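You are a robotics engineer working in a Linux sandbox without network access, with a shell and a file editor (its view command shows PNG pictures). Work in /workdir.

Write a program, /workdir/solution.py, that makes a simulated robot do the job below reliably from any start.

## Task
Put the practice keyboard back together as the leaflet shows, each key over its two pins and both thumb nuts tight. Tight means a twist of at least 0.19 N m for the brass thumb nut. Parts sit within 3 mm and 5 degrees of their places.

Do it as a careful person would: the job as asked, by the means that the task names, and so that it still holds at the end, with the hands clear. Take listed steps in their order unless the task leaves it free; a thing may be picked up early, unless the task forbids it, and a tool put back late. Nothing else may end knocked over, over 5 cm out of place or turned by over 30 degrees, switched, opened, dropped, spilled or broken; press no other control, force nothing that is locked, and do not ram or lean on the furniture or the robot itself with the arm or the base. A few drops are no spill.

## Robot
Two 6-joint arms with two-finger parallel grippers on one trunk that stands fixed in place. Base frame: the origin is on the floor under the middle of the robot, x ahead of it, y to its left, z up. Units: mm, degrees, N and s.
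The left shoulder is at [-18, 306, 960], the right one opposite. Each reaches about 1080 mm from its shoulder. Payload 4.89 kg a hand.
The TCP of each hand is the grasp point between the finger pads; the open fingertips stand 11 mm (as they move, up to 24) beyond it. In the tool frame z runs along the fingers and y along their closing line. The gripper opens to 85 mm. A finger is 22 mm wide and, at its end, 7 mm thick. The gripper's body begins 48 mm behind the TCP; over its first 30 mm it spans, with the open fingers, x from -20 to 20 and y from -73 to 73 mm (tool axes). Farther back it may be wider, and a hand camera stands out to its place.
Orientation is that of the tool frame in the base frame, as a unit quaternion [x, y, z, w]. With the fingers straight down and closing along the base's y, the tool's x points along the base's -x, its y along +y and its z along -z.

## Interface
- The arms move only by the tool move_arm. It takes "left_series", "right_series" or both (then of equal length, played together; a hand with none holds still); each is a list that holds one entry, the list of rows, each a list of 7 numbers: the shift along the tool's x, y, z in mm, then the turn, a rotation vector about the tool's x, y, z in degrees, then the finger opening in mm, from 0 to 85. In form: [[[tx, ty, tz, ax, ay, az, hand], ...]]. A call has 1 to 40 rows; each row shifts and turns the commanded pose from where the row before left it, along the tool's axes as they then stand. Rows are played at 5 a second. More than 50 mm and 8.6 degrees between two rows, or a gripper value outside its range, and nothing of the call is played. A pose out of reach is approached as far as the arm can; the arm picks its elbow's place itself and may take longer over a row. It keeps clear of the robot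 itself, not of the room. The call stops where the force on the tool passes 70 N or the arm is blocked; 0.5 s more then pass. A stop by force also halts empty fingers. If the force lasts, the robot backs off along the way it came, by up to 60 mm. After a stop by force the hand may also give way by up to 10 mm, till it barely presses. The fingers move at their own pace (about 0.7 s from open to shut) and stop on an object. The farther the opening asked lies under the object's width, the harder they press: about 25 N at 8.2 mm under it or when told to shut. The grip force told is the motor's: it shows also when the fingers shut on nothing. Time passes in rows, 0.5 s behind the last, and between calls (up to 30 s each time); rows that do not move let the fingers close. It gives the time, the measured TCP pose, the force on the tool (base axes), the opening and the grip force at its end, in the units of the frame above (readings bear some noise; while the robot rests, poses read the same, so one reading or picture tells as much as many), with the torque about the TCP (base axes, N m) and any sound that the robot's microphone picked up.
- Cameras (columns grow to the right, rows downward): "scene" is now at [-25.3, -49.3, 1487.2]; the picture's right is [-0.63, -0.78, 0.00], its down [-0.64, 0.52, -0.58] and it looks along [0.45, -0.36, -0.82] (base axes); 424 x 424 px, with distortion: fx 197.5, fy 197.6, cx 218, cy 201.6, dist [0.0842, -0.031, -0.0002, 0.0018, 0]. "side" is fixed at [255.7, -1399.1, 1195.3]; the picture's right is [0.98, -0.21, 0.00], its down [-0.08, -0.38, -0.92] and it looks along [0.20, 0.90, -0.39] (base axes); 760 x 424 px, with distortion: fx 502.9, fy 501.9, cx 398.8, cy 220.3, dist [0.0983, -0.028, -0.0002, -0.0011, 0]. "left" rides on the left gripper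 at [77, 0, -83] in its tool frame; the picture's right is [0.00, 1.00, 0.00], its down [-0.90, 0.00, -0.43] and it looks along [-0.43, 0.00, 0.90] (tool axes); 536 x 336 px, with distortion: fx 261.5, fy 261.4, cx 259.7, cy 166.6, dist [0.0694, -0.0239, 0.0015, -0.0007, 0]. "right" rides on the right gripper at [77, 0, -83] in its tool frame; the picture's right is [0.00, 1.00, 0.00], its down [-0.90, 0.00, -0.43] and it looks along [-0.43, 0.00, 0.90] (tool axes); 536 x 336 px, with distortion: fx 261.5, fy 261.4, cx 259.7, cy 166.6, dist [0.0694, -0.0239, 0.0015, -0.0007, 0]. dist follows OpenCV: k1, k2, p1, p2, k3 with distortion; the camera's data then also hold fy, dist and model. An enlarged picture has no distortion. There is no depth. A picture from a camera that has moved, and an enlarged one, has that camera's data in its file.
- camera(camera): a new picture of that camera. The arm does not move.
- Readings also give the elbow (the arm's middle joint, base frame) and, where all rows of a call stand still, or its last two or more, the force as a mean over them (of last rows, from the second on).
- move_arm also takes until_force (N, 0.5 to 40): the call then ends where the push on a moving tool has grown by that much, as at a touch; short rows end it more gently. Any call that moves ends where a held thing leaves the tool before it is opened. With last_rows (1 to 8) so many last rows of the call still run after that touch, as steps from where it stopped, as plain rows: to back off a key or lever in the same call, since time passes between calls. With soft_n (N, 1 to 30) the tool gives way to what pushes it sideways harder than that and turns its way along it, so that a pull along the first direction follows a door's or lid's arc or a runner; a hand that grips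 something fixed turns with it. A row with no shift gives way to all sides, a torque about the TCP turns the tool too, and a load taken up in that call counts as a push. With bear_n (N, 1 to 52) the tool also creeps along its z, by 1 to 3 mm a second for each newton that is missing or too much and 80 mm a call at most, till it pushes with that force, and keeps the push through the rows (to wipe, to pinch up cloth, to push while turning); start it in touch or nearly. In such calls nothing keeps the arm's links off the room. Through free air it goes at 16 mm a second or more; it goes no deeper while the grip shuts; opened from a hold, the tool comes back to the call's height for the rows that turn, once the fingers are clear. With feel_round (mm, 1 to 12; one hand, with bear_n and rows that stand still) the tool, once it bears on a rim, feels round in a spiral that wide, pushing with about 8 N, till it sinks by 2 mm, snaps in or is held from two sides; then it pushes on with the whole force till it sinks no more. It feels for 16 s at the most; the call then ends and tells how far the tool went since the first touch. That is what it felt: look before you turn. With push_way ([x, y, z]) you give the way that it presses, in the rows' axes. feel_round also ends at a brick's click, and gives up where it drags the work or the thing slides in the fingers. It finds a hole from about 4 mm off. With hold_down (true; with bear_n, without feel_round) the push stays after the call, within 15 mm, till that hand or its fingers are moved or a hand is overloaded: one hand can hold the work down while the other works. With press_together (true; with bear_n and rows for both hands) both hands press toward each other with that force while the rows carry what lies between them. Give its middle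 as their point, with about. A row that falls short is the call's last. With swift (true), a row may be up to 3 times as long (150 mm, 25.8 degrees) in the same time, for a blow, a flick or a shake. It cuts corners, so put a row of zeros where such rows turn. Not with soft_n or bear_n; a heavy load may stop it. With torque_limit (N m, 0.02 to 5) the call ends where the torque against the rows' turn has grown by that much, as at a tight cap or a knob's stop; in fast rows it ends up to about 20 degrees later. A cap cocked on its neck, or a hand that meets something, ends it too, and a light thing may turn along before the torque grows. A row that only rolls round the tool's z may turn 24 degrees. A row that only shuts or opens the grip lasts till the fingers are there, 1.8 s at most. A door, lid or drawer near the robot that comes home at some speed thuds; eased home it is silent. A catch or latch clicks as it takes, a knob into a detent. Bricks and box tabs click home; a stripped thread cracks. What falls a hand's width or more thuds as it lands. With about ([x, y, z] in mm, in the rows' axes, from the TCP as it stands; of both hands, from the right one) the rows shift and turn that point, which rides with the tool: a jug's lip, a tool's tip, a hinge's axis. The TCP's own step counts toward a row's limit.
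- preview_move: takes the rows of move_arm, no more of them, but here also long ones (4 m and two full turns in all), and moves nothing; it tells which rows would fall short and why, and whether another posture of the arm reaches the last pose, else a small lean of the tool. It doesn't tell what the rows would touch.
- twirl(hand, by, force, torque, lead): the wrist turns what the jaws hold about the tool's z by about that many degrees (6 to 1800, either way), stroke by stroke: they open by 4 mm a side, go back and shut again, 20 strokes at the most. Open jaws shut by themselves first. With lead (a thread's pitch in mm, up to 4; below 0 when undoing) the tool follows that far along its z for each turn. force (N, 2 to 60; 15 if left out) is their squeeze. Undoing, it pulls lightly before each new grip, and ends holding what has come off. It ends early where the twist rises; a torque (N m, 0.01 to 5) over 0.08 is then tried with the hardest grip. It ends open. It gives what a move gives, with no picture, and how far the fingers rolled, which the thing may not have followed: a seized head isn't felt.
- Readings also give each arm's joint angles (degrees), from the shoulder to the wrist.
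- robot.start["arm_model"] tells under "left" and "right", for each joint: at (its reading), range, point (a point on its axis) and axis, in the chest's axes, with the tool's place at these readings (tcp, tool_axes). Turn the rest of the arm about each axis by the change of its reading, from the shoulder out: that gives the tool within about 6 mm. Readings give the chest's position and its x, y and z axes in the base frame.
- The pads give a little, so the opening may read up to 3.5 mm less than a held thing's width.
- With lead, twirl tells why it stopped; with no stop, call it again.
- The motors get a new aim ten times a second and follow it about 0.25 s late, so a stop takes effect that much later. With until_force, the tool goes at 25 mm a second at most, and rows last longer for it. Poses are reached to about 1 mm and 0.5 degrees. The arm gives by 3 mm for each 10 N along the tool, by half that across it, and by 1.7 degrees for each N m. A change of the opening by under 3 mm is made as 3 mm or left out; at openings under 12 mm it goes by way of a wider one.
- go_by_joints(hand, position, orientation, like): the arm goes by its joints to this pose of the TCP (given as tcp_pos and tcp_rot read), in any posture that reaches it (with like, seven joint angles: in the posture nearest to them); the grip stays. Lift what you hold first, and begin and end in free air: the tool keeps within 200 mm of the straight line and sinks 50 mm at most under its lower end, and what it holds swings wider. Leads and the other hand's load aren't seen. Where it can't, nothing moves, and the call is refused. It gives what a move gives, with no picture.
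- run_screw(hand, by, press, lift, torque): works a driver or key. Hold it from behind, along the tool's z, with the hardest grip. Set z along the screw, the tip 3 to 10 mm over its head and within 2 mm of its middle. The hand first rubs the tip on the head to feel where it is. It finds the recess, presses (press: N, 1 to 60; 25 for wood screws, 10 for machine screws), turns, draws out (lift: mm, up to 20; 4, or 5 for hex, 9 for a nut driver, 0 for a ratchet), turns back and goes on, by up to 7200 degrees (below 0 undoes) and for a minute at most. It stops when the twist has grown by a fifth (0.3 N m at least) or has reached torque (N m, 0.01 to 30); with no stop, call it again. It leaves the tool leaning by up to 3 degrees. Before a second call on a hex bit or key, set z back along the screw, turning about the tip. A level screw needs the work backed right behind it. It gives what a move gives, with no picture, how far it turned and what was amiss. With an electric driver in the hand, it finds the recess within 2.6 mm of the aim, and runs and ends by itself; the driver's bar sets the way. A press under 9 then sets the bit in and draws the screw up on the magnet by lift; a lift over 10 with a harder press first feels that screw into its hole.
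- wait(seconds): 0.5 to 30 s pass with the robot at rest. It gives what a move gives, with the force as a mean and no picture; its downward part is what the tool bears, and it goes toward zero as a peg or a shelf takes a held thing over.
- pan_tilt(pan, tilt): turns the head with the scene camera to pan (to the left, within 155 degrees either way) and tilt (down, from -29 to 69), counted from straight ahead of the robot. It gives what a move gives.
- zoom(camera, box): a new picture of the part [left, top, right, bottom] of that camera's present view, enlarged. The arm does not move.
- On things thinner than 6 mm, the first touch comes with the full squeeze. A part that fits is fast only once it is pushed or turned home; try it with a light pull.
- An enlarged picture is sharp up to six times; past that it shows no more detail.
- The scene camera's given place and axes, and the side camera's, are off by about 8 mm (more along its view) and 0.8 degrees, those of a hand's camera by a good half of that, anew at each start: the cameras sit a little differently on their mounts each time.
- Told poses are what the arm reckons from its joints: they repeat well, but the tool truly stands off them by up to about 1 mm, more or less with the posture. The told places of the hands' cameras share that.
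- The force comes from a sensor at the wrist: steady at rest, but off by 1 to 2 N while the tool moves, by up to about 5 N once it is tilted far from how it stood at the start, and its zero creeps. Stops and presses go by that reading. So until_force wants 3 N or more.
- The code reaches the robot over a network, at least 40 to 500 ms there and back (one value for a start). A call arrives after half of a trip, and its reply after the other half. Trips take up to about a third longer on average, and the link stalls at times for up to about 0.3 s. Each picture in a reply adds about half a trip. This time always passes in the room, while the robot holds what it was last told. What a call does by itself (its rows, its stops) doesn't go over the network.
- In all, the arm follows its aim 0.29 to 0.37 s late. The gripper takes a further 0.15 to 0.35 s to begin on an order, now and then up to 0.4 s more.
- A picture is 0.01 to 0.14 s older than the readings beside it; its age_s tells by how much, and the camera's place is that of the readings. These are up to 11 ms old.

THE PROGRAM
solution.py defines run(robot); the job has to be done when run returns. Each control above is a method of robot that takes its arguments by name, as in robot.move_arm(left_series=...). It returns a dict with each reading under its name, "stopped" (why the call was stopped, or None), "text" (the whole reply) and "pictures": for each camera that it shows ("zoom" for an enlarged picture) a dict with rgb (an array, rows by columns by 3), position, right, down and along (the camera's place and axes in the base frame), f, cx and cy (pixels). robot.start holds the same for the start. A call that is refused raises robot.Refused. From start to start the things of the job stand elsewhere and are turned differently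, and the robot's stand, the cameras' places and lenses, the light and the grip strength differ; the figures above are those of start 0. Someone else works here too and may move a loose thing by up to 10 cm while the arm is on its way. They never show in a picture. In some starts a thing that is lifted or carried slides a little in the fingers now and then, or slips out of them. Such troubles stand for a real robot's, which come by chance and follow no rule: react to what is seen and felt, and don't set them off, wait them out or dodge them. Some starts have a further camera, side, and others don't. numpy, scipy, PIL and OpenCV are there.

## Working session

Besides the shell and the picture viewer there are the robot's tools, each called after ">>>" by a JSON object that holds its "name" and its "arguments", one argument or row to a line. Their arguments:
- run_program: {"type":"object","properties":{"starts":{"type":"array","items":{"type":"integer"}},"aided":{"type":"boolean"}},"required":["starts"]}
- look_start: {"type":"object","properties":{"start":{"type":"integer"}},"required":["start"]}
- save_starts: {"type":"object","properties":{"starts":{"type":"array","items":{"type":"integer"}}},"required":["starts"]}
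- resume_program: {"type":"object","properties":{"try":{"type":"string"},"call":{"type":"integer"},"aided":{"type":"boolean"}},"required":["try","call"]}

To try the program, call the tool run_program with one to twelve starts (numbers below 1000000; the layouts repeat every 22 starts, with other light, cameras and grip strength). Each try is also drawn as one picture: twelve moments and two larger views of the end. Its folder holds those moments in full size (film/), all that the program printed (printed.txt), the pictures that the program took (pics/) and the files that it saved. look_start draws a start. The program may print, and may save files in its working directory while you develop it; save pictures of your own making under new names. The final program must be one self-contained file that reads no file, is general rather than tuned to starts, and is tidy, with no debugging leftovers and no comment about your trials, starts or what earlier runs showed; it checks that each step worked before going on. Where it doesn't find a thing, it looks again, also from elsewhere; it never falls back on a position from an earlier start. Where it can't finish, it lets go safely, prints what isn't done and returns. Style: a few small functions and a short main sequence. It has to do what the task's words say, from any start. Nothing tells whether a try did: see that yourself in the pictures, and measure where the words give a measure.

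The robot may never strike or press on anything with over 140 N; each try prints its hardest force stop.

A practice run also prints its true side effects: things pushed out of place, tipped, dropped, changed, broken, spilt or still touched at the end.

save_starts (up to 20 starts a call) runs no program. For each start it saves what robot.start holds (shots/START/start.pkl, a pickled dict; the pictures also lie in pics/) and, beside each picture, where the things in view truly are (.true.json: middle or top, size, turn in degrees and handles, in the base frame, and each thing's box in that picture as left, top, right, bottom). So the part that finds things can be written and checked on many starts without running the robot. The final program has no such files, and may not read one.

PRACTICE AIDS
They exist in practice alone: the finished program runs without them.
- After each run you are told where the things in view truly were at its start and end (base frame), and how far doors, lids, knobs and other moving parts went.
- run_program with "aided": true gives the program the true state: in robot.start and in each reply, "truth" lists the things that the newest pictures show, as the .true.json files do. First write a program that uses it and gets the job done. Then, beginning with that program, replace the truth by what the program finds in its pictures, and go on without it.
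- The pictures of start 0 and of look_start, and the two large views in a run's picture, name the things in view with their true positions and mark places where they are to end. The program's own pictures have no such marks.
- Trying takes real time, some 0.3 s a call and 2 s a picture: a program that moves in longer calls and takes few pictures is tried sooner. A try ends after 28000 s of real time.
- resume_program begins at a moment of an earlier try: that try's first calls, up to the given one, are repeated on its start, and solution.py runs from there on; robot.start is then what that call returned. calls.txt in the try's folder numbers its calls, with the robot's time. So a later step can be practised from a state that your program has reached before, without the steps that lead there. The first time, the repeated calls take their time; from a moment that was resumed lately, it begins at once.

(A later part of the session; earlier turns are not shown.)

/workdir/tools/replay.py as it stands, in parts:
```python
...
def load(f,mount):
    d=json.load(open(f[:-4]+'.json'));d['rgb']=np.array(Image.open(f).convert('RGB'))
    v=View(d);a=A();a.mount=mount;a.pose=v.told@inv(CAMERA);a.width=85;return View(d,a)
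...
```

>>> {"name": "run_program", "arguments": {
  "starts": [122,132,133,134,135,136,137,138,139,140,141,144]
}}

```text
start 122: the program ran to its end; ended at 2103 s after 1179 calls; force stops 0; side effects: none; picture: runs/036_start122/film.png
truly, at the start (base frame, mm): key frame middle [656.0, -133.0, 798.0], turned -129.0 degrees; red dot key middle [458.0, 23.0, 769.0], turned -45.0 degrees; black key middle [806.0, -268.0, 775.0], turned -51.0 degrees; orange dot key middle [632.0, 117.0, 769.0], turned -45.0 degrees; black key middle [836.0, -335.0, 775.0], turned 149.0 degrees; yellow dot key middle [379.0, 102.0, 769.0], turned -45.0 degrees; green dot key middle [537.0, -57.0, 769.0], turned -45.0 degrees; black key middle [852.0, -387.0, 775.0], turned -45.0 degrees; teal dot key middle [593.0, 157.0, 769.0], turned -45.0 degrees; black key middle [886.0, -421.0, 775.0], turned -45.0 degrees; blue dot key middle [419.0, 62.0, 769.0], turned -45.0 degrees; black key middle [905.0, -518.0, 775.0], turned 95.0 degrees; purple dot key middle [717.0, 151.0, 769.0], turned -44.0 degrees; wide red dot key middle [498.0, -17.0, 769.0], turned -45.0 degrees; contact strip middle [957.0, -182.0, 764.0], turned -88.0 degrees; cheek block middle [549.0, 235.0, 776.0], turned -59.0 degrees
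truly, at the end (base frame, mm): key frame middle [656.0, -133.0, 798.0], turned -129.0 degrees; red dot key middle [709.0, -70.0, 799.0], turned -129.0 degrees; black key middle [721.0, -92.0, 805.0], turned -129.0 degrees; orange dot key middle [694.0, -88.0, 799.0], turned -128.0 degrees; black key middle [662.0, -167.0, 805.0], turned -129.0 degrees; yellow dot key middle [680.0, -107.0, 799.0], turned -129.0 degrees; green dot key middle [665.0, -125.0, 799.0], turned -129.0 degrees; black key middle [645.0, -188.0, 805.0], turned -129.0 degrees; teal dot key middle [651.0, -144.0, 799.0], turned -128.0 degrees; black key middle [678.0, -147.0, 805.0], turned -129.0 degrees; blue dot key middle [635.0, -161.0, 799.0], turned -128.0 degrees; black key middle [704.0, -114.0, 805.0], turned -129.0 degrees; purple dot key middle [621.0, -180.0, 799.0], turned -129.0 degrees; wide red dot key middle [606.0, -198.0, 799.0], turned -129.0 degrees; contact strip middle [668.0, -143.0, 782.0], turned 51.0 degrees; cheek block middle [725.0, -52.0, 794.0], turned -129.0 degrees
Mishap: the blue dot key is no longer where it was.
A thumb nut took a twist of 0.35 N m.
A thumb nut took a twist of 0.21 N m.
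The keyboard is together and both thumb nuts are tight.

start 132: the program ran to its end; ended at 1510 s after 1340 calls; force stops 0; side effects: none; picture: runs/036_start132/film.png
truly, at the start (base frame, mm): key frame middle [479.0, -527.0, 798.0], turned -90.0 degrees; red dot key middle [386.0, -235.0, 769.0], turned -90.0 degrees; black key middle [374.0, -707.0, 775.0], turned -90.0 degrees; orange dot key middle [661.0, -280.0, 769.0], turned 85.0 degrees; black key middle [374.0, -755.0, 775.0], turned -90.0 degrees; yellow dot key middle [387.0, -123.0, 769.0], turned -90.0 degrees; green dot key middle [333.0, -406.0, 769.0], turned -175.0 degrees; black key middle [374.0, -803.0, 775.0], turned -90.0 degrees; teal dot key middle [576.0, -236.0, 769.0], turned -90.0 degrees; black key middle [374.0, -851.0, 775.0], turned -90.0 degrees; blue dot key middle [386.0, -179.0, 769.0], turned -90.0 degrees; black key middle [374.0, -899.0, 775.0], turned -90.0 degrees; purple dot key middle [576.0, -348.0, 769.0], turned -90.0 degrees; wide red dot key middle [386.0, -291.0, 769.0], turned -90.0 degrees; contact strip middle [482.0, -876.0, 764.0], turned 100.0 degrees; cheek block middle [576.0, -180.0, 776.0], turned -90.0 degrees
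truly, at the end (base frame, mm): key frame middle [479.0, -527.0, 798.0], turned -90.0 degrees; red dot key middle [480.0, -446.0, 799.0], turned -90.0 degrees; black key middle [505.0, -455.0, 805.0], turned -90.0 degrees; orange dot key middle [481.0, -468.0, 799.0], turned -90.0 degrees; black key middle [504.0, -524.0, 805.0], turned -91.0 degrees; yellow dot key middle [481.0, -492.0, 799.0], turned -90.0 degrees; green dot key middle [481.0, -516.0, 799.0], turned -90.0 degrees; black key middle [503.0, -578.0, 805.0], turned -91.0 degrees; teal dot key middle [481.0, -538.0, 799.0], turned -90.0 degrees; black key middle [503.0, -483.0, 805.0], turned -90.0 degrees; blue dot key middle [480.0, -562.0, 799.0], turned -90.0 degrees; black key middle [503.0, -550.0, 805.0], turned -90.0 degrees; purple dot key middle [480.0, -586.0, 799.0], turned -90.0 degrees; wide red dot key middle [480.0, -609.0, 799.0], turned -91.0 degrees; contact strip middle [493.0, -527.0, 782.0], turned 90.0 degrees; cheek block middle [481.0, -422.0, 794.0], turned -90.0 degrees
Mishap: the contact strip is no longer where it was.
Mishap: the right arm was stopped in row 5 (right hand): the held thing left the tool; the commanded pose is now the measured one.
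Mishap: the right arm was stopped in row 5 (right hand): the held thing left the tool; the commanded pose is now the measured one.
A thumb nut took a twist of 0.33 N m.
A thumb nut took a twist of 0.37 N m.
The keyboard is together and both thumb nuts are tight.

start 133: the program ran to its end; ended at 1971 s after 1692 calls; force stops 0; side effects: none; picture: runs/036_start133/film.png
truly, at the start (base frame, mm): key frame middle [677.0, -75.0, 798.0], turned 54.0 degrees; red dot key middle [423.0, 129.0, 769.0], turned -45.0 degrees; black key middle [758.0, -225.0, 775.0], turned -42.0 degrees; orange dot key middle [597.0, 223.0, 769.0], turned -45.0 degrees; black key middle [783.0, -247.0, 775.0], turned -45.0 degrees; yellow dot key middle [317.0, 200.0, 769.0], turned 119.0 degrees; green dot key middle [502.0, 49.0, 769.0], turned -45.0 degrees; black key middle [817.0, -281.0, 775.0], turned -45.0 degrees; teal dot key middle [557.0, 263.0, 769.0], turned -45.0 degrees; black key middle [850.0, -315.0, 775.0], turned -45.0 degrees; blue dot key middle [383.0, 168.0, 769.0], turned -45.0 degrees; black key middle [884.0, -349.0, 775.0], turned -45.0 degrees; purple dot key middle [636.0, 184.0, 769.0], turned -45.0 degrees; wide red dot key middle [462.0, 89.0, 769.0], turned -45.0 degrees; contact strip middle [912.0, -205.0, 764.0], turned -45.0 degrees; cheek block middle [570.0, 369.0, 776.0], turned 128.0 degrees
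truly, at the end (base frame, mm): key frame middle [668.0, -79.0, 798.0], turned 56.0 degrees; red dot key middle [622.0, -147.0, 799.0], turned 57.0 degrees; black key middle [659.0, -45.0, 805.0], turned 56.0 degrees; orange dot key middle [635.0, -127.0, 799.0], turned 56.0 degrees; black key middle [675.0, -23.0, 805.0], turned 56.0 degrees; yellow dot key middle [648.0, -108.0, 799.0], turned 56.0 degrees; green dot key middle [660.0, -87.0, 799.0], turned 56.0 degrees; black key middle [623.0, -102.0, 805.0], turned 56.0 degrees; teal dot key middle [673.0, -69.0, 799.0], turned 56.0 degrees; black key middle [646.0, -67.0, 805.0], turned 56.0 degrees; blue dot key middle [687.0, -49.0, 799.0], turned 56.0 degrees; black key middle [607.0, -125.0, 805.0], turned 56.0 degrees; purple dot key middle [700.0, -30.0, 799.0], turned 56.0 degrees; wide red dot key middle [714.0, -10.0, 799.0], turned 56.0 degrees; contact strip middle [656.0, -70.0, 782.0], turned 56.0 degrees; cheek block middle [726.0, 10.0, 794.0], turned 56.0 degrees
Mishap: the fingers missed the wide red dot key.
A thumb nut took a twist of 0.30 N m.
A thumb nut took a twist of 0.32 N m.
The keyboard is together and both thumb nuts are tight.

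start 134: the program ran to its end; ended at 1771 s after 1186 calls; force stops 0; side effects: none; picture: runs/036_start134/film.png
truly, at the start (base frame, mm): key frame middle [672.0, -135.0, 798.0], turned -58.0 degrees; red dot key middle [423.0, 58.0, 769.0], turned -45.0 degrees; black key middle [749.0, -284.0, 775.0], turned -45.0 degrees; orange dot key middle [612.0, 176.0, 769.0], turned -41.0 degrees; black key middle [783.0, -318.0, 775.0], turned -45.0 degrees; yellow dot key middle [344.0, 137.0, 769.0], turned -45.0 degrees; green dot key middle [491.0, -50.0, 769.0], turned -35.0 degrees; black key middle [817.0, -352.0, 775.0], turned -45.0 degrees; teal dot key middle [557.0, 192.0, 769.0], turned -45.0 degrees; black key middle [850.0, -386.0, 775.0], turned -45.0 degrees; blue dot key middle [383.0, 98.0, 769.0], turned -45.0 degrees; black key middle [884.0, -420.0, 775.0], turned -45.0 degrees; purple dot key middle [636.0, 113.0, 769.0], turned -45.0 degrees; wide red dot key middle [462.0, 18.0, 769.0], turned -45.0 degrees; contact strip middle [912.0, -276.0, 764.0], turned -45.0 degrees; cheek block middle [518.0, 232.0, 776.0], turned -45.0 degrees
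truly, at the end (base frame, mm): key frame middle [672.0, -134.0, 798.0], turned -58.0 degrees; red dot key middle [631.0, -63.0, 799.0], turned -58.0 degrees; black key middle [655.0, -59.0, 805.0], turned -58.0 degrees; orange dot key middle [643.0, -83.0, 799.0], turned -59.0 degrees; black key middle [705.0, -141.0, 805.0], turned -58.0 degrees; yellow dot key middle [654.0, -104.0, 799.0], turned -58.0 degrees; green dot key middle [667.0, -123.0, 799.0], turned -58.0 degrees; black key middle [670.0, -82.0, 805.0], turned -58.0 degrees; teal dot key middle [680.0, -143.0, 799.0], turned -58.0 degrees; black key middle [692.0, -118.0, 805.0], turned -59.0 degrees; blue dot key middle [692.0, -163.0, 799.0], turned -58.0 degrees; black key middle [719.0, -164.0, 805.0], turned -58.0 degrees; purple dot key middle [705.0, -183.0, 799.0], turned -58.0 degrees; wide red dot key middle [716.0, -204.0, 799.0], turned -58.0 degrees; contact strip middle [685.0, -127.0, 782.0], turned -58.0 degrees; cheek block middle [618.0, -44.0, 794.0], turned -58.0 degrees
Mishap: the fingers missed the cheek block.
A thumb nut took a twist of 0.55 N m.
A thumb nut took a twist of 0.45 N m.
The keyboard is together and both thumb nuts are tight.

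start 135: the program ran to its end; ended at 229 s after 179 calls; force stops 0; side effects: none; picture: runs/036_start135/film.png
truly, at the start (base frame, mm): key frame middle [512.0, -629.0, 798.0], turned -97.0 degrees; red dot key middle [283.0, -626.0, 769.0], turned 16.0 degrees; black key middle [340.0, -780.0, 775.0], turned -68.0 degrees; orange dot key middle [638.0, -407.0, 768.0], turned 98.0 degrees; black key middle [365.0, -852.0, 775.0], turned -101.0 degrees; yellow dot key middle [326.0, -222.0, 769.0], turned -108.0 degrees; green dot key middle [345.0, -579.0, 769.0], turned -3.0 degrees; black key middle [329.0, -926.0, 775.0], turned -90.0 degrees; teal dot key middle [530.0, -358.0, 769.0], turned -90.0 degrees; black key middle [329.0, -974.0, 775.0], turned -90.0 degrees; blue dot key middle [340.0, -302.0, 769.0], turned -90.0 degrees; black key middle [329.0, -1022.0, 775.0], turned -90.0 degrees; purple dot key middle [530.0, -470.0, 769.0], turned -90.0 degrees; wide red dot key middle [340.0, -414.0, 769.0], turned -90.0 degrees; contact strip middle [453.0, -974.0, 764.0], turned -82.0 degrees; cheek block middle [618.0, -303.0, 776.0], turned -96.0 degrees
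truly, at the end (base frame, mm): key frame middle [512.0, -629.0, 798.0], turned -97.0 degrees; red dot key middle [283.0, -626.0, 769.0], turned 16.0 degrees; black key middle [340.0, -780.0, 775.0], turned -68.0 degrees; orange dot key middle [638.0, -407.0, 768.0], turned 98.0 degrees; black key middle [365.0, -852.0, 775.0], turned -101.0 degrees; yellow dot key middle [326.0, -222.0, 769.0], turned -108.0 degrees; green dot key middle [345.0, -579.0, 769.0], turned -3.0 degrees; black key middle [329.0, -926.0, 775.0], turned -90.0 degrees; teal dot key middle [530.0, -358.0, 769.0], turned -90.0 degrees; black key middle [329.0, -974.0, 775.0], turned -90.0 degrees; blue dot key middle [340.0, -302.0, 769.0], turned -90.0 degrees; black key middle [329.0, -1022.0, 775.0], turned -90.0 degrees; purple dot key middle [530.0, -470.0, 769.0], turned -90.0 degrees; wide red dot key middle [340.0, -414.0, 769.0], turned -90.0 degrees; contact strip middle [453.0, -974.0, 764.0], turned -82.0 degrees; cheek block middle [618.0, -303.0, 776.0], turned -96.0 degrees
Stopped: the mat with the key frame was not found.
Not done: seating the contact strip, seating the red dot key, seating the orange dot key, seating the yellow dot key, seating the green dot key, seating the teal dot key, seating the blue dot key, seating the purple dot key, seating the wide red dot key, seating the black key, seating the black key, seating the black key, seating the black key, seating the black key, seating the cheek block, seating the cheek block, seating the rail, seating the thumb nut, seating the thumb nut, tightening a thumb nut, tightening a thumb nut.

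start 136: the program ran to its end; ended at 1611 s after 1030 calls; force stops 0; side effects: none; picture: runs/036_start136/film.png
truly, at the start (base frame, mm): key frame middle [659.0, 16.0, 798.0], turned -45.0 degrees; red dot key middle [388.0, 159.0, 769.0], turned -45.0 degrees; black key middle [712.0, -185.0, 775.0], turned -45.0 degrees; orange dot key middle [563.0, 252.0, 769.0], turned -45.0 degrees; black key middle [746.0, -219.0, 775.0], turned -45.0 degrees; yellow dot key middle [309.0, 238.0, 769.0], turned -45.0 degrees; green dot key middle [504.0, -53.0, 769.0], turned 41.0 degrees; black key middle [779.0, -253.0, 775.0], turned -45.0 degrees; teal dot key middle [523.0, 292.0, 769.0], turned -45.0 degrees; black key middle [813.0, -287.0, 775.0], turned -45.0 degrees; blue dot key middle [324.0, 194.0, 769.0], turned 139.0 degrees; black key middle [892.0, -335.0, 775.0], turned -117.0 degrees; purple dot key middle [602.0, 213.0, 769.0], turned -45.0 degrees; wide red dot key middle [427.0, 119.0, 769.0], turned -45.0 degrees; contact strip middle [875.0, -178.0, 764.0], turned -45.0 degrees; cheek block middle [504.0, 366.0, 776.0], turned 141.0 degrees
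truly, at the end (base frame, mm): key frame middle [659.0, 17.0, 798.0], turned -45.0 degrees; red dot key middle [603.0, 76.0, 799.0], turned -45.0 degrees; black key middle [646.0, 67.0, 805.0], turned -45.0 degrees; orange dot key middle [620.0, 60.0, 799.0], turned -46.0 degrees; black key middle [627.0, 87.0, 805.0], turned -45.0 degrees; yellow dot key middle [636.0, 43.0, 799.0], turned -46.0 degrees; green dot key middle [653.0, 27.0, 799.0], turned -45.0 degrees; black key middle [712.0, -1.0, 805.0], turned -45.0 degrees; teal dot key middle [669.0, 10.0, 799.0], turned -45.0 degrees; black key middle [693.0, 17.0, 805.0], turned -46.0 degrees; blue dot key middle [686.0, -7.0, 799.0], turned -45.0 degrees; black key middle [675.0, 37.0, 805.0], turned -46.0 degrees; purple dot key middle [702.0, -23.0, 799.0], turned -45.0 degrees; wide red dot key middle [719.0, -40.0, 799.0], turned -46.0 degrees; contact strip middle [670.0, 27.0, 782.0], turned -45.0 degrees; cheek block middle [587.0, 93.0, 794.0], turned -45.0 degrees
A thumb nut took a twist of 0.30 N m.
A thumb nut took a twist of 0.41 N m.
The keyboard is together and both thumb nuts are tight.

start 137: the program ran to its end; ended at 1505 s after 1010 calls; force stops 0; side effects: none; picture: runs/036_start137/film.png
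truly, at the start (base frame, mm): key frame middle [601.0, -105.0, 798.0], turned 25.0 degrees; red dot key middle [540.0, 192.0, 769.0], turned -90.0 degrees; black key middle [529.0, -280.0, 775.0], turned -90.0 degrees; orange dot key middle [730.0, 136.0, 769.0], turned -90.0 degrees; black key middle [529.0, -328.0, 775.0], turned -90.0 degrees; yellow dot key middle [502.0, 336.0, 769.0], turned 76.0 degrees; green dot key middle [540.0, 80.0, 769.0], turned -90.0 degrees; black key middle [529.0, -376.0, 775.0], turned -90.0 degrees; teal dot key middle [787.0, 175.0, 769.0], turned 91.0 degrees; black key middle [529.0, -424.0, 775.0], turned -90.0 degrees; blue dot key middle [522.0, 267.0, 769.0], turned -90.0 degrees; black key middle [542.0, -487.0, 775.0], turned -101.0 degrees; purple dot key middle [730.0, 80.0, 769.0], turned -90.0 degrees; wide red dot key middle [540.0, 136.0, 769.0], turned -90.0 degrees; contact strip middle [650.0, -390.0, 764.0], turned -90.0 degrees; cheek block middle [790.0, 286.0, 776.0], turned 92.0 degrees
truly, at the end (base frame, mm): key frame middle [600.0, -104.0, 798.0], turned 26.0 degrees; red dot key middle [526.0, -138.0, 799.0], turned 25.0 degrees; black key middle [549.0, -99.0, 805.0], turned 26.0 degrees; orange dot key middle [546.0, -128.0, 799.0], turned 26.0 degrees; black key middle [524.0, -113.0, 805.0], turned 26.0 degrees; yellow dot key middle [567.0, -117.0, 799.0], turned 26.0 degrees; green dot key middle [589.0, -107.0, 799.0], turned 25.0 degrees; black key middle [586.0, -83.0, 805.0], turned 25.0 degrees; teal dot key middle [610.0, -98.0, 799.0], turned 25.0 degrees; black key middle [611.0, -70.0, 805.0], turned 25.0 degrees; blue dot key middle [631.0, -87.0, 799.0], turned 26.0 degrees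; black key middle [634.0, -59.0, 805.0], turned 26.0 degrees; purple dot key middle [652.0, -76.0, 799.0], turned 26.0 degrees; wide red dot key middle [673.0, -66.0, 799.0], turned 26.0 degrees; contact strip middle [594.0, -91.0, 782.0], turned 26.0 degrees; cheek block middle [695.0, -56.0, 794.0], turned 26.0 degrees
A thumb nut took a twist of 0.35 N m.
A thumb nut took a twist of 0.29 N m.
The keyboard is together and both thumb nuts are tight.

start 138: the program ran to its end; ended at 1583 s after 874 calls; force stops 0; side effects: none; picture: runs/036_start138/film.png
truly, at the start (base frame, mm): key frame middle [483.0, -600.0, 798.0], turned -90.0 degrees; red dot key middle [390.0, -308.0, 769.0], turned -90.0 degrees; black key middle [379.0, -780.0, 775.0], turned -90.0 degrees; orange dot key middle [653.0, -362.0, 769.0], turned -91.0 degrees; black key middle [399.0, -824.0, 775.0], turned -106.0 degrees; yellow dot key middle [390.0, -196.0, 769.0], turned -90.0 degrees; green dot key middle [390.0, -420.0, 769.0], turned -90.0 degrees; black key middle [379.0, -876.0, 775.0], turned -90.0 degrees; teal dot key middle [580.0, -308.0, 769.0], turned -90.0 degrees; black key middle [379.0, -924.0, 775.0], turned -90.0 degrees; blue dot key middle [390.0, -252.0, 769.0], turned -90.0 degrees; black key middle [379.0, -972.0, 775.0], turned -90.0 degrees; purple dot key middle [580.0, -420.0, 769.0], turned -90.0 degrees; wide red dot key middle [390.0, -364.0, 769.0], turned -90.0 degrees; contact strip middle [498.0, -881.0, 764.0], turned -84.0 degrees; cheek block middle [580.0, -252.0, 776.0], turned -90.0 degrees
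truly, at the end (base frame, mm): key frame middle [483.0, -599.0, 798.0], turned -90.0 degrees; red dot key middle [484.0, -517.0, 799.0], turned -90.0 degrees; black key middle [509.0, -623.0, 805.0], turned -90.0 degrees; orange dot key middle [485.0, -541.0, 799.0], turned -90.0 degrees; black key middle [509.0, -649.0, 805.0], turned -90.0 degrees; yellow dot key middle [485.0, -564.0, 799.0], turned -90.0 degrees; green dot key middle [485.0, -588.0, 799.0], turned -90.0 degrees; black key middle [509.0, -526.0, 805.0], turned -90.0 degrees; teal dot key middle [486.0, -611.0, 799.0], turned -90.0 degrees; black key middle [508.0, -554.0, 805.0], turned -90.0 degrees; blue dot key middle [486.0, -634.0, 799.0], turned -90.0 degrees; black key middle [509.0, -596.0, 805.0], turned -90.0 degrees; purple dot key middle [486.0, -658.0, 799.0], turned -90.0 degrees; wide red dot key middle [485.0, -682.0, 799.0], turned -90.0 degrees; contact strip middle [498.0, -599.0, 782.0], turned -90.0 degrees; cheek block middle [485.0, -494.0, 794.0], turned -90.0 degrees
A thumb nut took a twist of 0.30 N m.
A thumb nut took a twist of 0.31 N m.
The keyboard is together and both thumb nuts are tight.

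start 139: the program ran to its end; ended at 1727 s after 1093 calls; force stops 0; side effects: none; picture: runs/036_start139/film.png
truly, at the start (base frame, mm): key frame middle [411.0, -629.0, 798.0], turned 7.0 degrees; red dot key middle [366.0, -467.0, 769.0], turned 92.0 degrees; black key middle [329.0, -780.0, 775.0], turned -90.0 degrees; orange dot key middle [530.0, -364.0, 769.0], turned -90.0 degrees; black key middle [329.0, -828.0, 775.0], turned -90.0 degrees; yellow dot key middle [340.0, -196.0, 769.0], turned -90.0 degrees; green dot key middle [340.0, -420.0, 769.0], turned -90.0 degrees; black key middle [329.0, -876.0, 775.0], turned -90.0 degrees; teal dot key middle [530.0, -308.0, 769.0], turned -90.0 degrees; black key middle [329.0, -924.0, 775.0], turned -90.0 degrees; blue dot key middle [340.0, -252.0, 769.0], turned -90.0 degrees; black key middle [290.0, -1021.0, 775.0], turned 22.0 degrees; purple dot key middle [530.0, -420.0, 769.0], turned -90.0 degrees; wide red dot key middle [340.0, -364.0, 769.0], turned -90.0 degrees; contact strip middle [450.0, -890.0, 764.0], turned -90.0 degrees; cheek block middle [613.0, -247.0, 776.0], turned 101.0 degrees
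truly, at the end (base frame, mm): key frame middle [411.0, -628.0, 798.0], turned 7.0 degrees; red dot key middle [330.0, -637.0, 799.0], turned 6.0 degrees; black key middle [432.0, -600.0, 805.0], turned 7.0 degrees; orange dot key middle [353.0, -633.0, 799.0], turned 7.0 degrees; black key middle [336.0, -612.0, 805.0], turned 7.0 degrees; yellow dot key middle [376.0, -630.0, 799.0], turned 7.0 degrees; green dot key middle [399.0, -628.0, 799.0], turned 7.0 degrees; black key middle [458.0, -598.0, 805.0], turned 6.0 degrees; teal dot key middle [422.0, -625.0, 799.0], turned 7.0 degrees; black key middle [405.0, -602.0, 805.0], turned 6.0 degrees; blue dot key middle [446.0, -622.0, 799.0], turned 7.0 degrees; black key middle [364.0, -608.0, 805.0], turned 7.0 degrees; purple dot key middle [469.0, -619.0, 799.0], turned 7.0 degrees; wide red dot key middle [493.0, -617.0, 799.0], turned 7.0 degrees; contact strip middle [410.0, -613.0, 782.0], turned 7.0 degrees; cheek block middle [307.0, -638.0, 794.0], turned 7.0 degrees
Mishap: the red dot key is no longer where it was.
Mishap: the right arm was stopped in row 5 (right hand): the held thing left the tool; the commanded pose is now the measured one.
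Mishap: the right arm was stopped in row 5 (right hand): the held thing left the tool; the commanded pose is now the measured one.
Mishap: the right arm was stopped in row 4 (right hand): the held thing left the tool; the commanded pose is now the measured one.
A thumb nut took a twist of 0.32 N m.
A thumb nut took a twist of 0.31 N m.
The keyboard is together and both thumb nuts are tight.

start 140: the program ran to its end; ended at 1593 s after 1158 calls; force stops 0; side effects: none; picture: runs/036_start140/film.png
truly, at the start (base frame, mm): key frame middle [692.0, -88.0, 798.0], turned -45.0 degrees; red dot key middle [421.0, 54.0, 769.0], turned -45.0 degrees; black key middle [745.0, -289.0, 775.0], turned -45.0 degrees; orange dot key middle [595.0, 148.0, 769.0], turned -45.0 degrees; black key middle [779.0, -323.0, 775.0], turned -45.0 degrees; yellow dot key middle [342.0, 134.0, 769.0], turned -45.0 degrees; green dot key middle [516.0, -141.0, 769.0], turned 72.0 degrees; black key middle [813.0, -357.0, 775.0], turned -45.0 degrees; teal dot key middle [555.0, 188.0, 769.0], turned -45.0 degrees; black key middle [846.0, -391.0, 775.0], turned -45.0 degrees; blue dot key middle [381.0, 94.0, 769.0], turned -45.0 degrees; black key middle [880.0, -425.0, 775.0], turned -45.0 degrees; purple dot key middle [634.0, 108.0, 769.0], turned -45.0 degrees; wide red dot key middle [460.0, 14.0, 769.0], turned -45.0 degrees; contact strip middle [853.0, -277.0, 764.0], turned 133.0 degrees; cheek block middle [516.0, 228.0, 776.0], turned -45.0 degrees
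truly, at the end (base frame, mm): key frame middle [692.0, -87.0, 798.0], turned -45.0 degrees; red dot key middle [636.0, -28.0, 799.0], turned -46.0 degrees; black key middle [659.0, -18.0, 805.0], turned -45.0 degrees; orange dot key middle [652.0, -45.0, 799.0], turned -45.0 degrees; black key middle [727.0, -87.0, 805.0], turned -45.0 degrees; yellow dot key middle [669.0, -60.0, 799.0], turned -45.0 degrees; green dot key middle [686.0, -78.0, 799.0], turned -45.0 degrees; black key middle [679.0, -38.0, 805.0], turned -45.0 degrees; teal dot key middle [702.0, -94.0, 799.0], turned -45.0 degrees; black key middle [708.0, -66.0, 805.0], turned -45.0 degrees; blue dot key middle [718.0, -111.0, 799.0], turned -45.0 degrees; black key middle [747.0, -105.0, 805.0], turned -45.0 degrees; purple dot key middle [735.0, -127.0, 799.0], turned -45.0 degrees; wide red dot key middle [751.0, -144.0, 799.0], turned -45.0 degrees; contact strip middle [703.0, -78.0, 782.0], turned 135.0 degrees; cheek block middle [619.0, -10.0, 794.0], turned -45.0 degrees
Mishap: the right arm was stopped in row 5 (right hand): the held thing left the tool; the commanded pose is now the measured one.
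A thumb nut took a twist of 0.34 N m.
A thumb nut took a twist of 0.31 N m.
The keyboard is together and both thumb nuts are tight.

start 141: the program ran to its end; ended at 2447 s after 2233 calls; force stops 0; side effects: none; picture: runs/036_start141/film.png
truly, at the start (base frame, mm): key frame middle [680.0, -147.0, 798.0], turned -50.0 degrees; red dot key middle [494.0, 58.0, 769.0], turned -45.0 degrees; black key middle [819.0, -284.0, 775.0], turned -45.0 degrees; orange dot key middle [668.0, 153.0, 769.0], turned -45.0 degrees; black key middle [853.0, -318.0, 775.0], turned -45.0 degrees; yellow dot key middle [414.0, 137.0, 769.0], turned -45.0 degrees; green dot key middle [573.0, -21.0, 769.0], turned -45.0 degrees; black key middle [884.0, -343.0, 775.0], turned 123.0 degrees; teal dot key middle [384.0, 181.0, 760.0], turned 46.0 degrees; black key middle [921.0, -386.0, 775.0], turned -45.0 degrees; blue dot key middle [454.0, 98.0, 769.0], turned -45.0 degrees; black key middle [996.0, -427.0, 775.0], turned -120.0 degrees; purple dot key middle [707.0, 113.0, 769.0], turned -45.0 degrees; wide red dot key middle [533.0, 18.0, 769.0], turned -45.0 degrees; contact strip middle [1104.0, -208.0, 764.0], turned -50.0 degrees; cheek block middle [588.0, 232.0, 776.0], turned -45.0 degrees
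truly, at the end (base frame, mm): key frame middle [680.0, -146.0, 798.0], turned -49.0 degrees; red dot key middle [627.0, -83.0, 799.0], turned -50.0 degrees; black key middle [652.0, -74.0, 805.0], turned -50.0 degrees; orange dot key middle [643.0, -100.0, 799.0], turned -49.0 degrees; black key middle [732.0, -168.0, 805.0], turned -50.0 degrees; yellow dot key middle [659.0, -118.0, 799.0], turned -49.0 degrees; green dot key middle [674.0, -136.0, 799.0], turned -49.0 degrees; black key middle [715.0, -147.0, 805.0], turned -49.0 degrees; teal dot key middle [689.0, -154.0, 799.0], turned -50.0 degrees; black key middle [670.0, -96.0, 805.0], turned -49.0 degrees; blue dot key middle [704.0, -172.0, 799.0], turned -50.0 degrees; black key middle [698.0, -127.0, 805.0], turned -50.0 degrees; purple dot key middle [720.0, -189.0, 799.0], turned -49.0 degrees; wide red dot key middle [735.0, -208.0, 799.0], turned -50.0 degrees; contact strip middle [692.0, -137.0, 782.0], turned -49.0 degrees; cheek block middle [614.0, -64.0, 794.0], turned -50.0 degrees
Mishap: the contact strip is no longer where it was.
Mishap: the left arm was stopped in row 5 (left hand): the held thing left the tool; the commanded pose is now the measured one.
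Mishap: the left arm was stopped in row 5 (left hand): the held thing left the tool; the commanded pose is now the measured one.
A thumb nut took a twist of 0.28 N m.
A thumb nut took a twist of 0.28 N m.
The keyboard is together and both thumb nuts are tight.

start 144: the program ran to its end; ended at 1824 s after 1587 calls; force stops 0; side effects: none; picture: runs/036_start144/film.png
truly, at the start (base frame, mm): key frame middle [656.0, -133.0, 798.0], turned -129.0 degrees; red dot key middle [458.0, 23.0, 769.0], turned -45.0 degrees; black key middle [806.0, -268.0, 775.0], turned -51.0 degrees; orange dot key middle [632.0, 117.0, 769.0], turned -45.0 degrees; black key middle [836.0, -335.0, 775.0], turned 149.0 degrees; yellow dot key middle [379.0, 102.0, 769.0], turned -45.0 degrees; green dot key middle [537.0, -57.0, 769.0], turned -45.0 degrees; black key middle [852.0, -387.0, 775.0], turned -45.0 degrees; teal dot key middle [593.0, 157.0, 769.0], turned -45.0 degrees; black key middle [886.0, -421.0, 775.0], turned -45.0 degrees; blue dot key middle [419.0, 62.0, 769.0], turned -45.0 degrees; black key middle [905.0, -518.0, 775.0], turned 95.0 degrees; purple dot key middle [717.0, 151.0, 769.0], turned -44.0 degrees; wide red dot key middle [498.0, -17.0, 769.0], turned -45.0 degrees; contact strip middle [957.0, -182.0, 764.0], turned -88.0 degrees; cheek block middle [549.0, 235.0, 776.0], turned -59.0 degrees
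truly, at the end (base frame, mm): key frame middle [656.0, -133.0, 798.0], turned -129.0 degrees; red dot key middle [709.0, -71.0, 799.0], turned -129.0 degrees; black key middle [718.0, -272.0, 775.0], turned -45.0 degrees; orange dot key middle [694.0, -88.0, 799.0], turned -129.0 degrees; black key middle [836.0, -335.0, 775.0], turned 149.0 degrees; yellow dot key middle [680.0, -107.0, 799.0], turned -129.0 degrees; green dot key middle [664.0, -125.0, 799.0], turned -129.0 degrees; black key middle [852.0, -387.0, 775.0], turned -45.0 degrees; teal dot key middle [651.0, -143.0, 799.0], turned -129.0 degrees; black key middle [886.0, -421.0, 775.0], turned -45.0 degrees; blue dot key middle [636.0, -162.0, 799.0], turned -129.0 degrees; black key middle [721.0, -92.0, 805.0], turned -128.0 degrees; purple dot key middle [621.0, -181.0, 799.0], turned -129.0 degrees; wide red dot key middle [605.0, -198.0, 799.0], turned -129.0 degrees; contact strip middle [668.0, -143.0, 782.0], turned 51.0 degrees; cheek block middle [549.0, 235.0, 776.0], turned -59.0 degrees
Mishap: the right arm fell short of its goal.
Mishap: the right arm fell short of its goal.
Mishap: the black key does not go over its pins.
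Mishap: the black key does not go over its pins.
Mishap: the black key does not go over its pins.
Mishap: the black key does not go over its pins.
Mishap: the right arm fell short of its goal.
Mishap: the right arm fell short of its goal.
Mishap: the black key does not go over its pins.
Mishap: the right arm fell short of its goal.
Mishap: the right arm fell short of its goal.
Mishap: the black key does not go over its pins.
Mishap: the black key does not go over its pins.
Not done: seating the black key, seating the black key, seating the black key, seating the black key, seating the black key, seating the cheek block, seating the cheek block, seating the rail, seating the thumb nut, seating the thumb nut, tightening a thumb nut, tightening a thumb nut.
```

```bash
cd /workdir && cp solution.py bak/solution_036.py && cp -r src bak/v10; mkdir -p keep036 && for s in 135 144 133; do cp -r runs/036_start$s/pics keep036/$s; cp runs/036_start$s/calls.txt keep036/$s/; done; du -sh keep036; python - <<'EOF'
from PIL import Image, ImageDraw
import glob,re,os,shutil
num=lambda f:int(re.findall(r'\d+',os.path.basename(f))[0])
for s in [122,132,133,134,136,137,138,139,140,141]:
    fs=sorted(glob.glob(f'/workdir/runs/036_start{s}/pics/*zoom*.png'),key=num)
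    if fs: shutil.copy(fs[-1],f'keep036/{s}_last.png')
fs=['keep036/135/000_scene.png']+sorted(glob.glob('keep036/135/*zoom*.png'),key=num);print(len(fs))
m=Image.new('RGB',(400*4,252*3))
for k,f in enumerate(fs[:12]):
    im=Image.open(f).convert('RGB'); im.thumbnail((400,252)); ImageDraw.Draw(im).text((5,5),os.path.basename(f),fill=(255,0,0)); m.paste(im,(k%4*400,k//4*252))
m.save('view/m135.png')
EOF
```

```text
166M	keep036
55
```

View /workdir/view/m135.png

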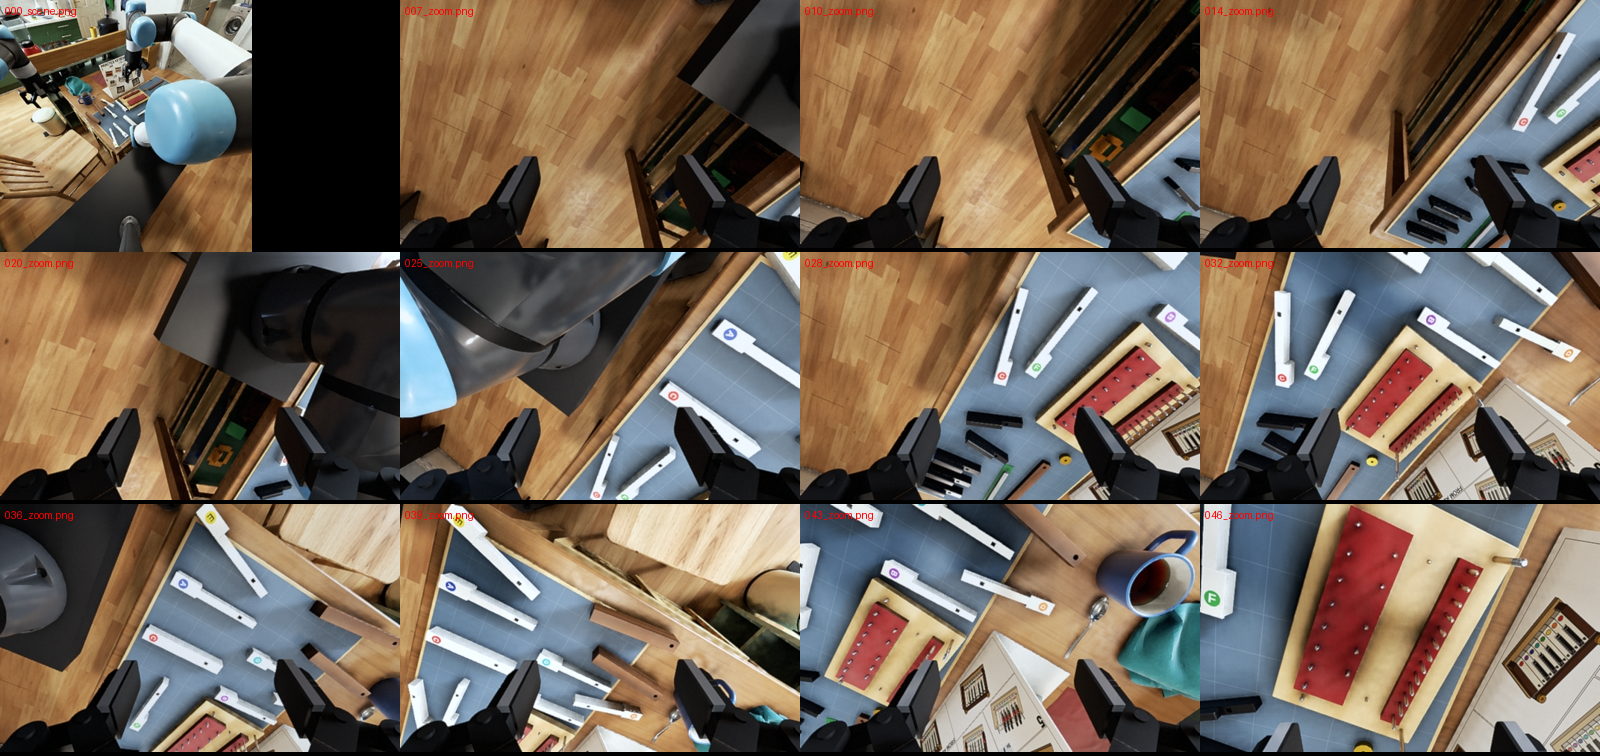

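```bash
cd /workdir && python - <<'EOF'
from PIL import Image, ImageDraw
import glob,re,os,json
num=lambda f:int(re.findall(r'\d+',os.path.basename(f))[0])
fs=sorted(glob.glob('keep036/144/*zoom*.png'),key=num);print(len(fs))
for k,f in enumerate(fs[92:150],92):
    d=json.load(open(f[:-4]+'.json'));print(k,num(f),[round(x) for x in d['position']],[round(x,2) for x in d['along']],end=' | ')
EOF
```

```text
326
92 548 [640, -106, 1058] [0.14, -0.13, -0.98] | 93 551 [505, -272, 1008] [0.6, 0.44, -0.67] | 94 554 [371, 11, 1010] [0.57, 0.03, -0.82] | 95 557 [523, -142, 1012] [0.06, 0.55, -0.83] | 96 668 [559, 42, 926] [-0.31, -0.3, -0.9] | 97 675 [672, -252, 975] [-0.33, 0.27, -0.9] | 98 677 [673, -250, 943] [-0.34, 0.27, -0.9] | 99 679 [673, -251, 942] [-0.34, 0.27, -0.9] | 100 685 [629, -117, 1060] [0.14, -0.14, -0.98] | 101 688 [495, -285, 1009] [0.6, 0.43, -0.67] | 102 691 [803, -614, 1010] [0.53, 0.31, -0.79] | 103 694 [825, -405, 1011] [0.46, -0.4, -0.79] | 104 699 [826, -528, 933] [0.42, 0.05, -0.9] | 105 706 [785, -144, 983] [-0.34, 0.27, -0.9] | 106 708 [786, -143, 948] [-0.34, 0.27, -0.9] | 107 710 [786, -142, 949] [-0.34, 0.27, -0.9] | 108 712 [785, -143, 949] [-0.34, 0.27, -0.9] | 109 718 [665, -71, 1065] [0.28, -0.05, -0.96] | 110 721 [572, -218, 1012] [0.6, 0.44, -0.67] | 111 724 [515, -162, 1055] [0.31, 0.31, -0.9] | 112 727 [629, -158, 1052] [0.3, 0.3, -0.91] | 113 730 [629, -272, 1053] [0.3, 0.3, -0.91] | 114 734 [670, -200, 1002] [0.64, -0.18, -0.74] | 115 737 [807, -366, 1028] [0.18, 0.38, -0.91] | 116 742 [870, -216, 931] [-0.34, -0.28, -0.9] | 117 748 [785, -142, 982] [-0.34, 0.27, -0.9] | 118 750 [786, -142, 951] [-0.34, 0.27, -0.9] | 119 752 [785, -143, 951] [-0.33, 0.27, -0.9] | 120 755 [784, -142, 951] [-0.34, 0.27, -0.9] | 121 757 [785, -143, 951]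 [-0.34, 0.27, -0.9] | 122 760 [786, -143, 952] [-0.34, 0.27, -0.9] | 123 763 [785, -143, 951] [-0.34, 0.27, -0.9] | 124 765 [785, -143, 951] [-0.34, 0.27, -0.9] | 125 768 [784, -142, 951] [-0.34, 0.27, -0.9] | 126 770 [785, -142, 951] [-0.34, 0.27, -0.9] | 127 772 [786, -142, 951] [-0.34, 0.27, -0.9] | 128 774 [786, -142, 951] [-0.34, 0.27, -0.9] | 129 776 [786, -143, 951] [-0.33, 0.27, -0.9] | 130 779 [785, -143, 951] [-0.34, 0.27, -0.9] | 131 781 [787, -144, 950] [-0.35, 0.28, -0.89] | 132 783 [787, -144, 950] [-0.35, 0.28, -0.89] | 133 793 [539, -180, 1084] [0.3, 0.3, -0.9] | 134 796 [610, -251, 1082] [0.3, 0.31, -0.9] | 135 805 [586, -125, 1054] [0.3, 0.31, -0.9] | 136 808 [700, -124, 1053] [0.3, 0.31, -0.9] | 137 811 [700, -237, 1054] [0.3, 0.31, -0.9] | 138 814 [728, -364, 1032] [0.14, 0.37, -0.92] | 139 817 [576, -213, 1002] [0.66, -0.14, -0.73] | 140 824 [771, -219, 932] [-0.31, -0.3, -0.9] | 141 830 [666, -45, 985] [0.33, -0.27, -0.91] | 142 832 [668, -48, 951] [0.33, -0.27, -0.91] | 143 836 [668, -49, 952] [0.33, -0.26, -0.91] | 144 838 [668, -48, 951] [0.33, -0.27, -0.91] | 145 841 [668, -48, 953] [0.33, -0.27, -0.91] | 146 843 [668, -48, 951] [0.33, -0.27, -0.91] | 147 846 [667, -48, 953] [0.33, -0.27, -0.91] | 148 848 [668, -47, 951] [0.33, -0.27, -0.91] | 149 851 [668, -48, 953] [0.33, -0.27, -0.91] | 
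```

```bash
cd /workdir && python - <<'EOF'
from PIL import Image, ImageDraw
m=Image.new('RGB',(536*3,336*2))
for k,n in enumerate((712,718,721,752,832,838)):
    im=Image.open(f'keep036/144/{n}_zoom.png').convert('RGB'); im.thumbnail((536,336)); ImageDraw.Draw(im).text((5,5),str(n),fill=(255,0,0)); m.paste(im,(k%3*536,k//3*336))
m.save('view/m144.png')
EOF
```

```text
(no output)
```

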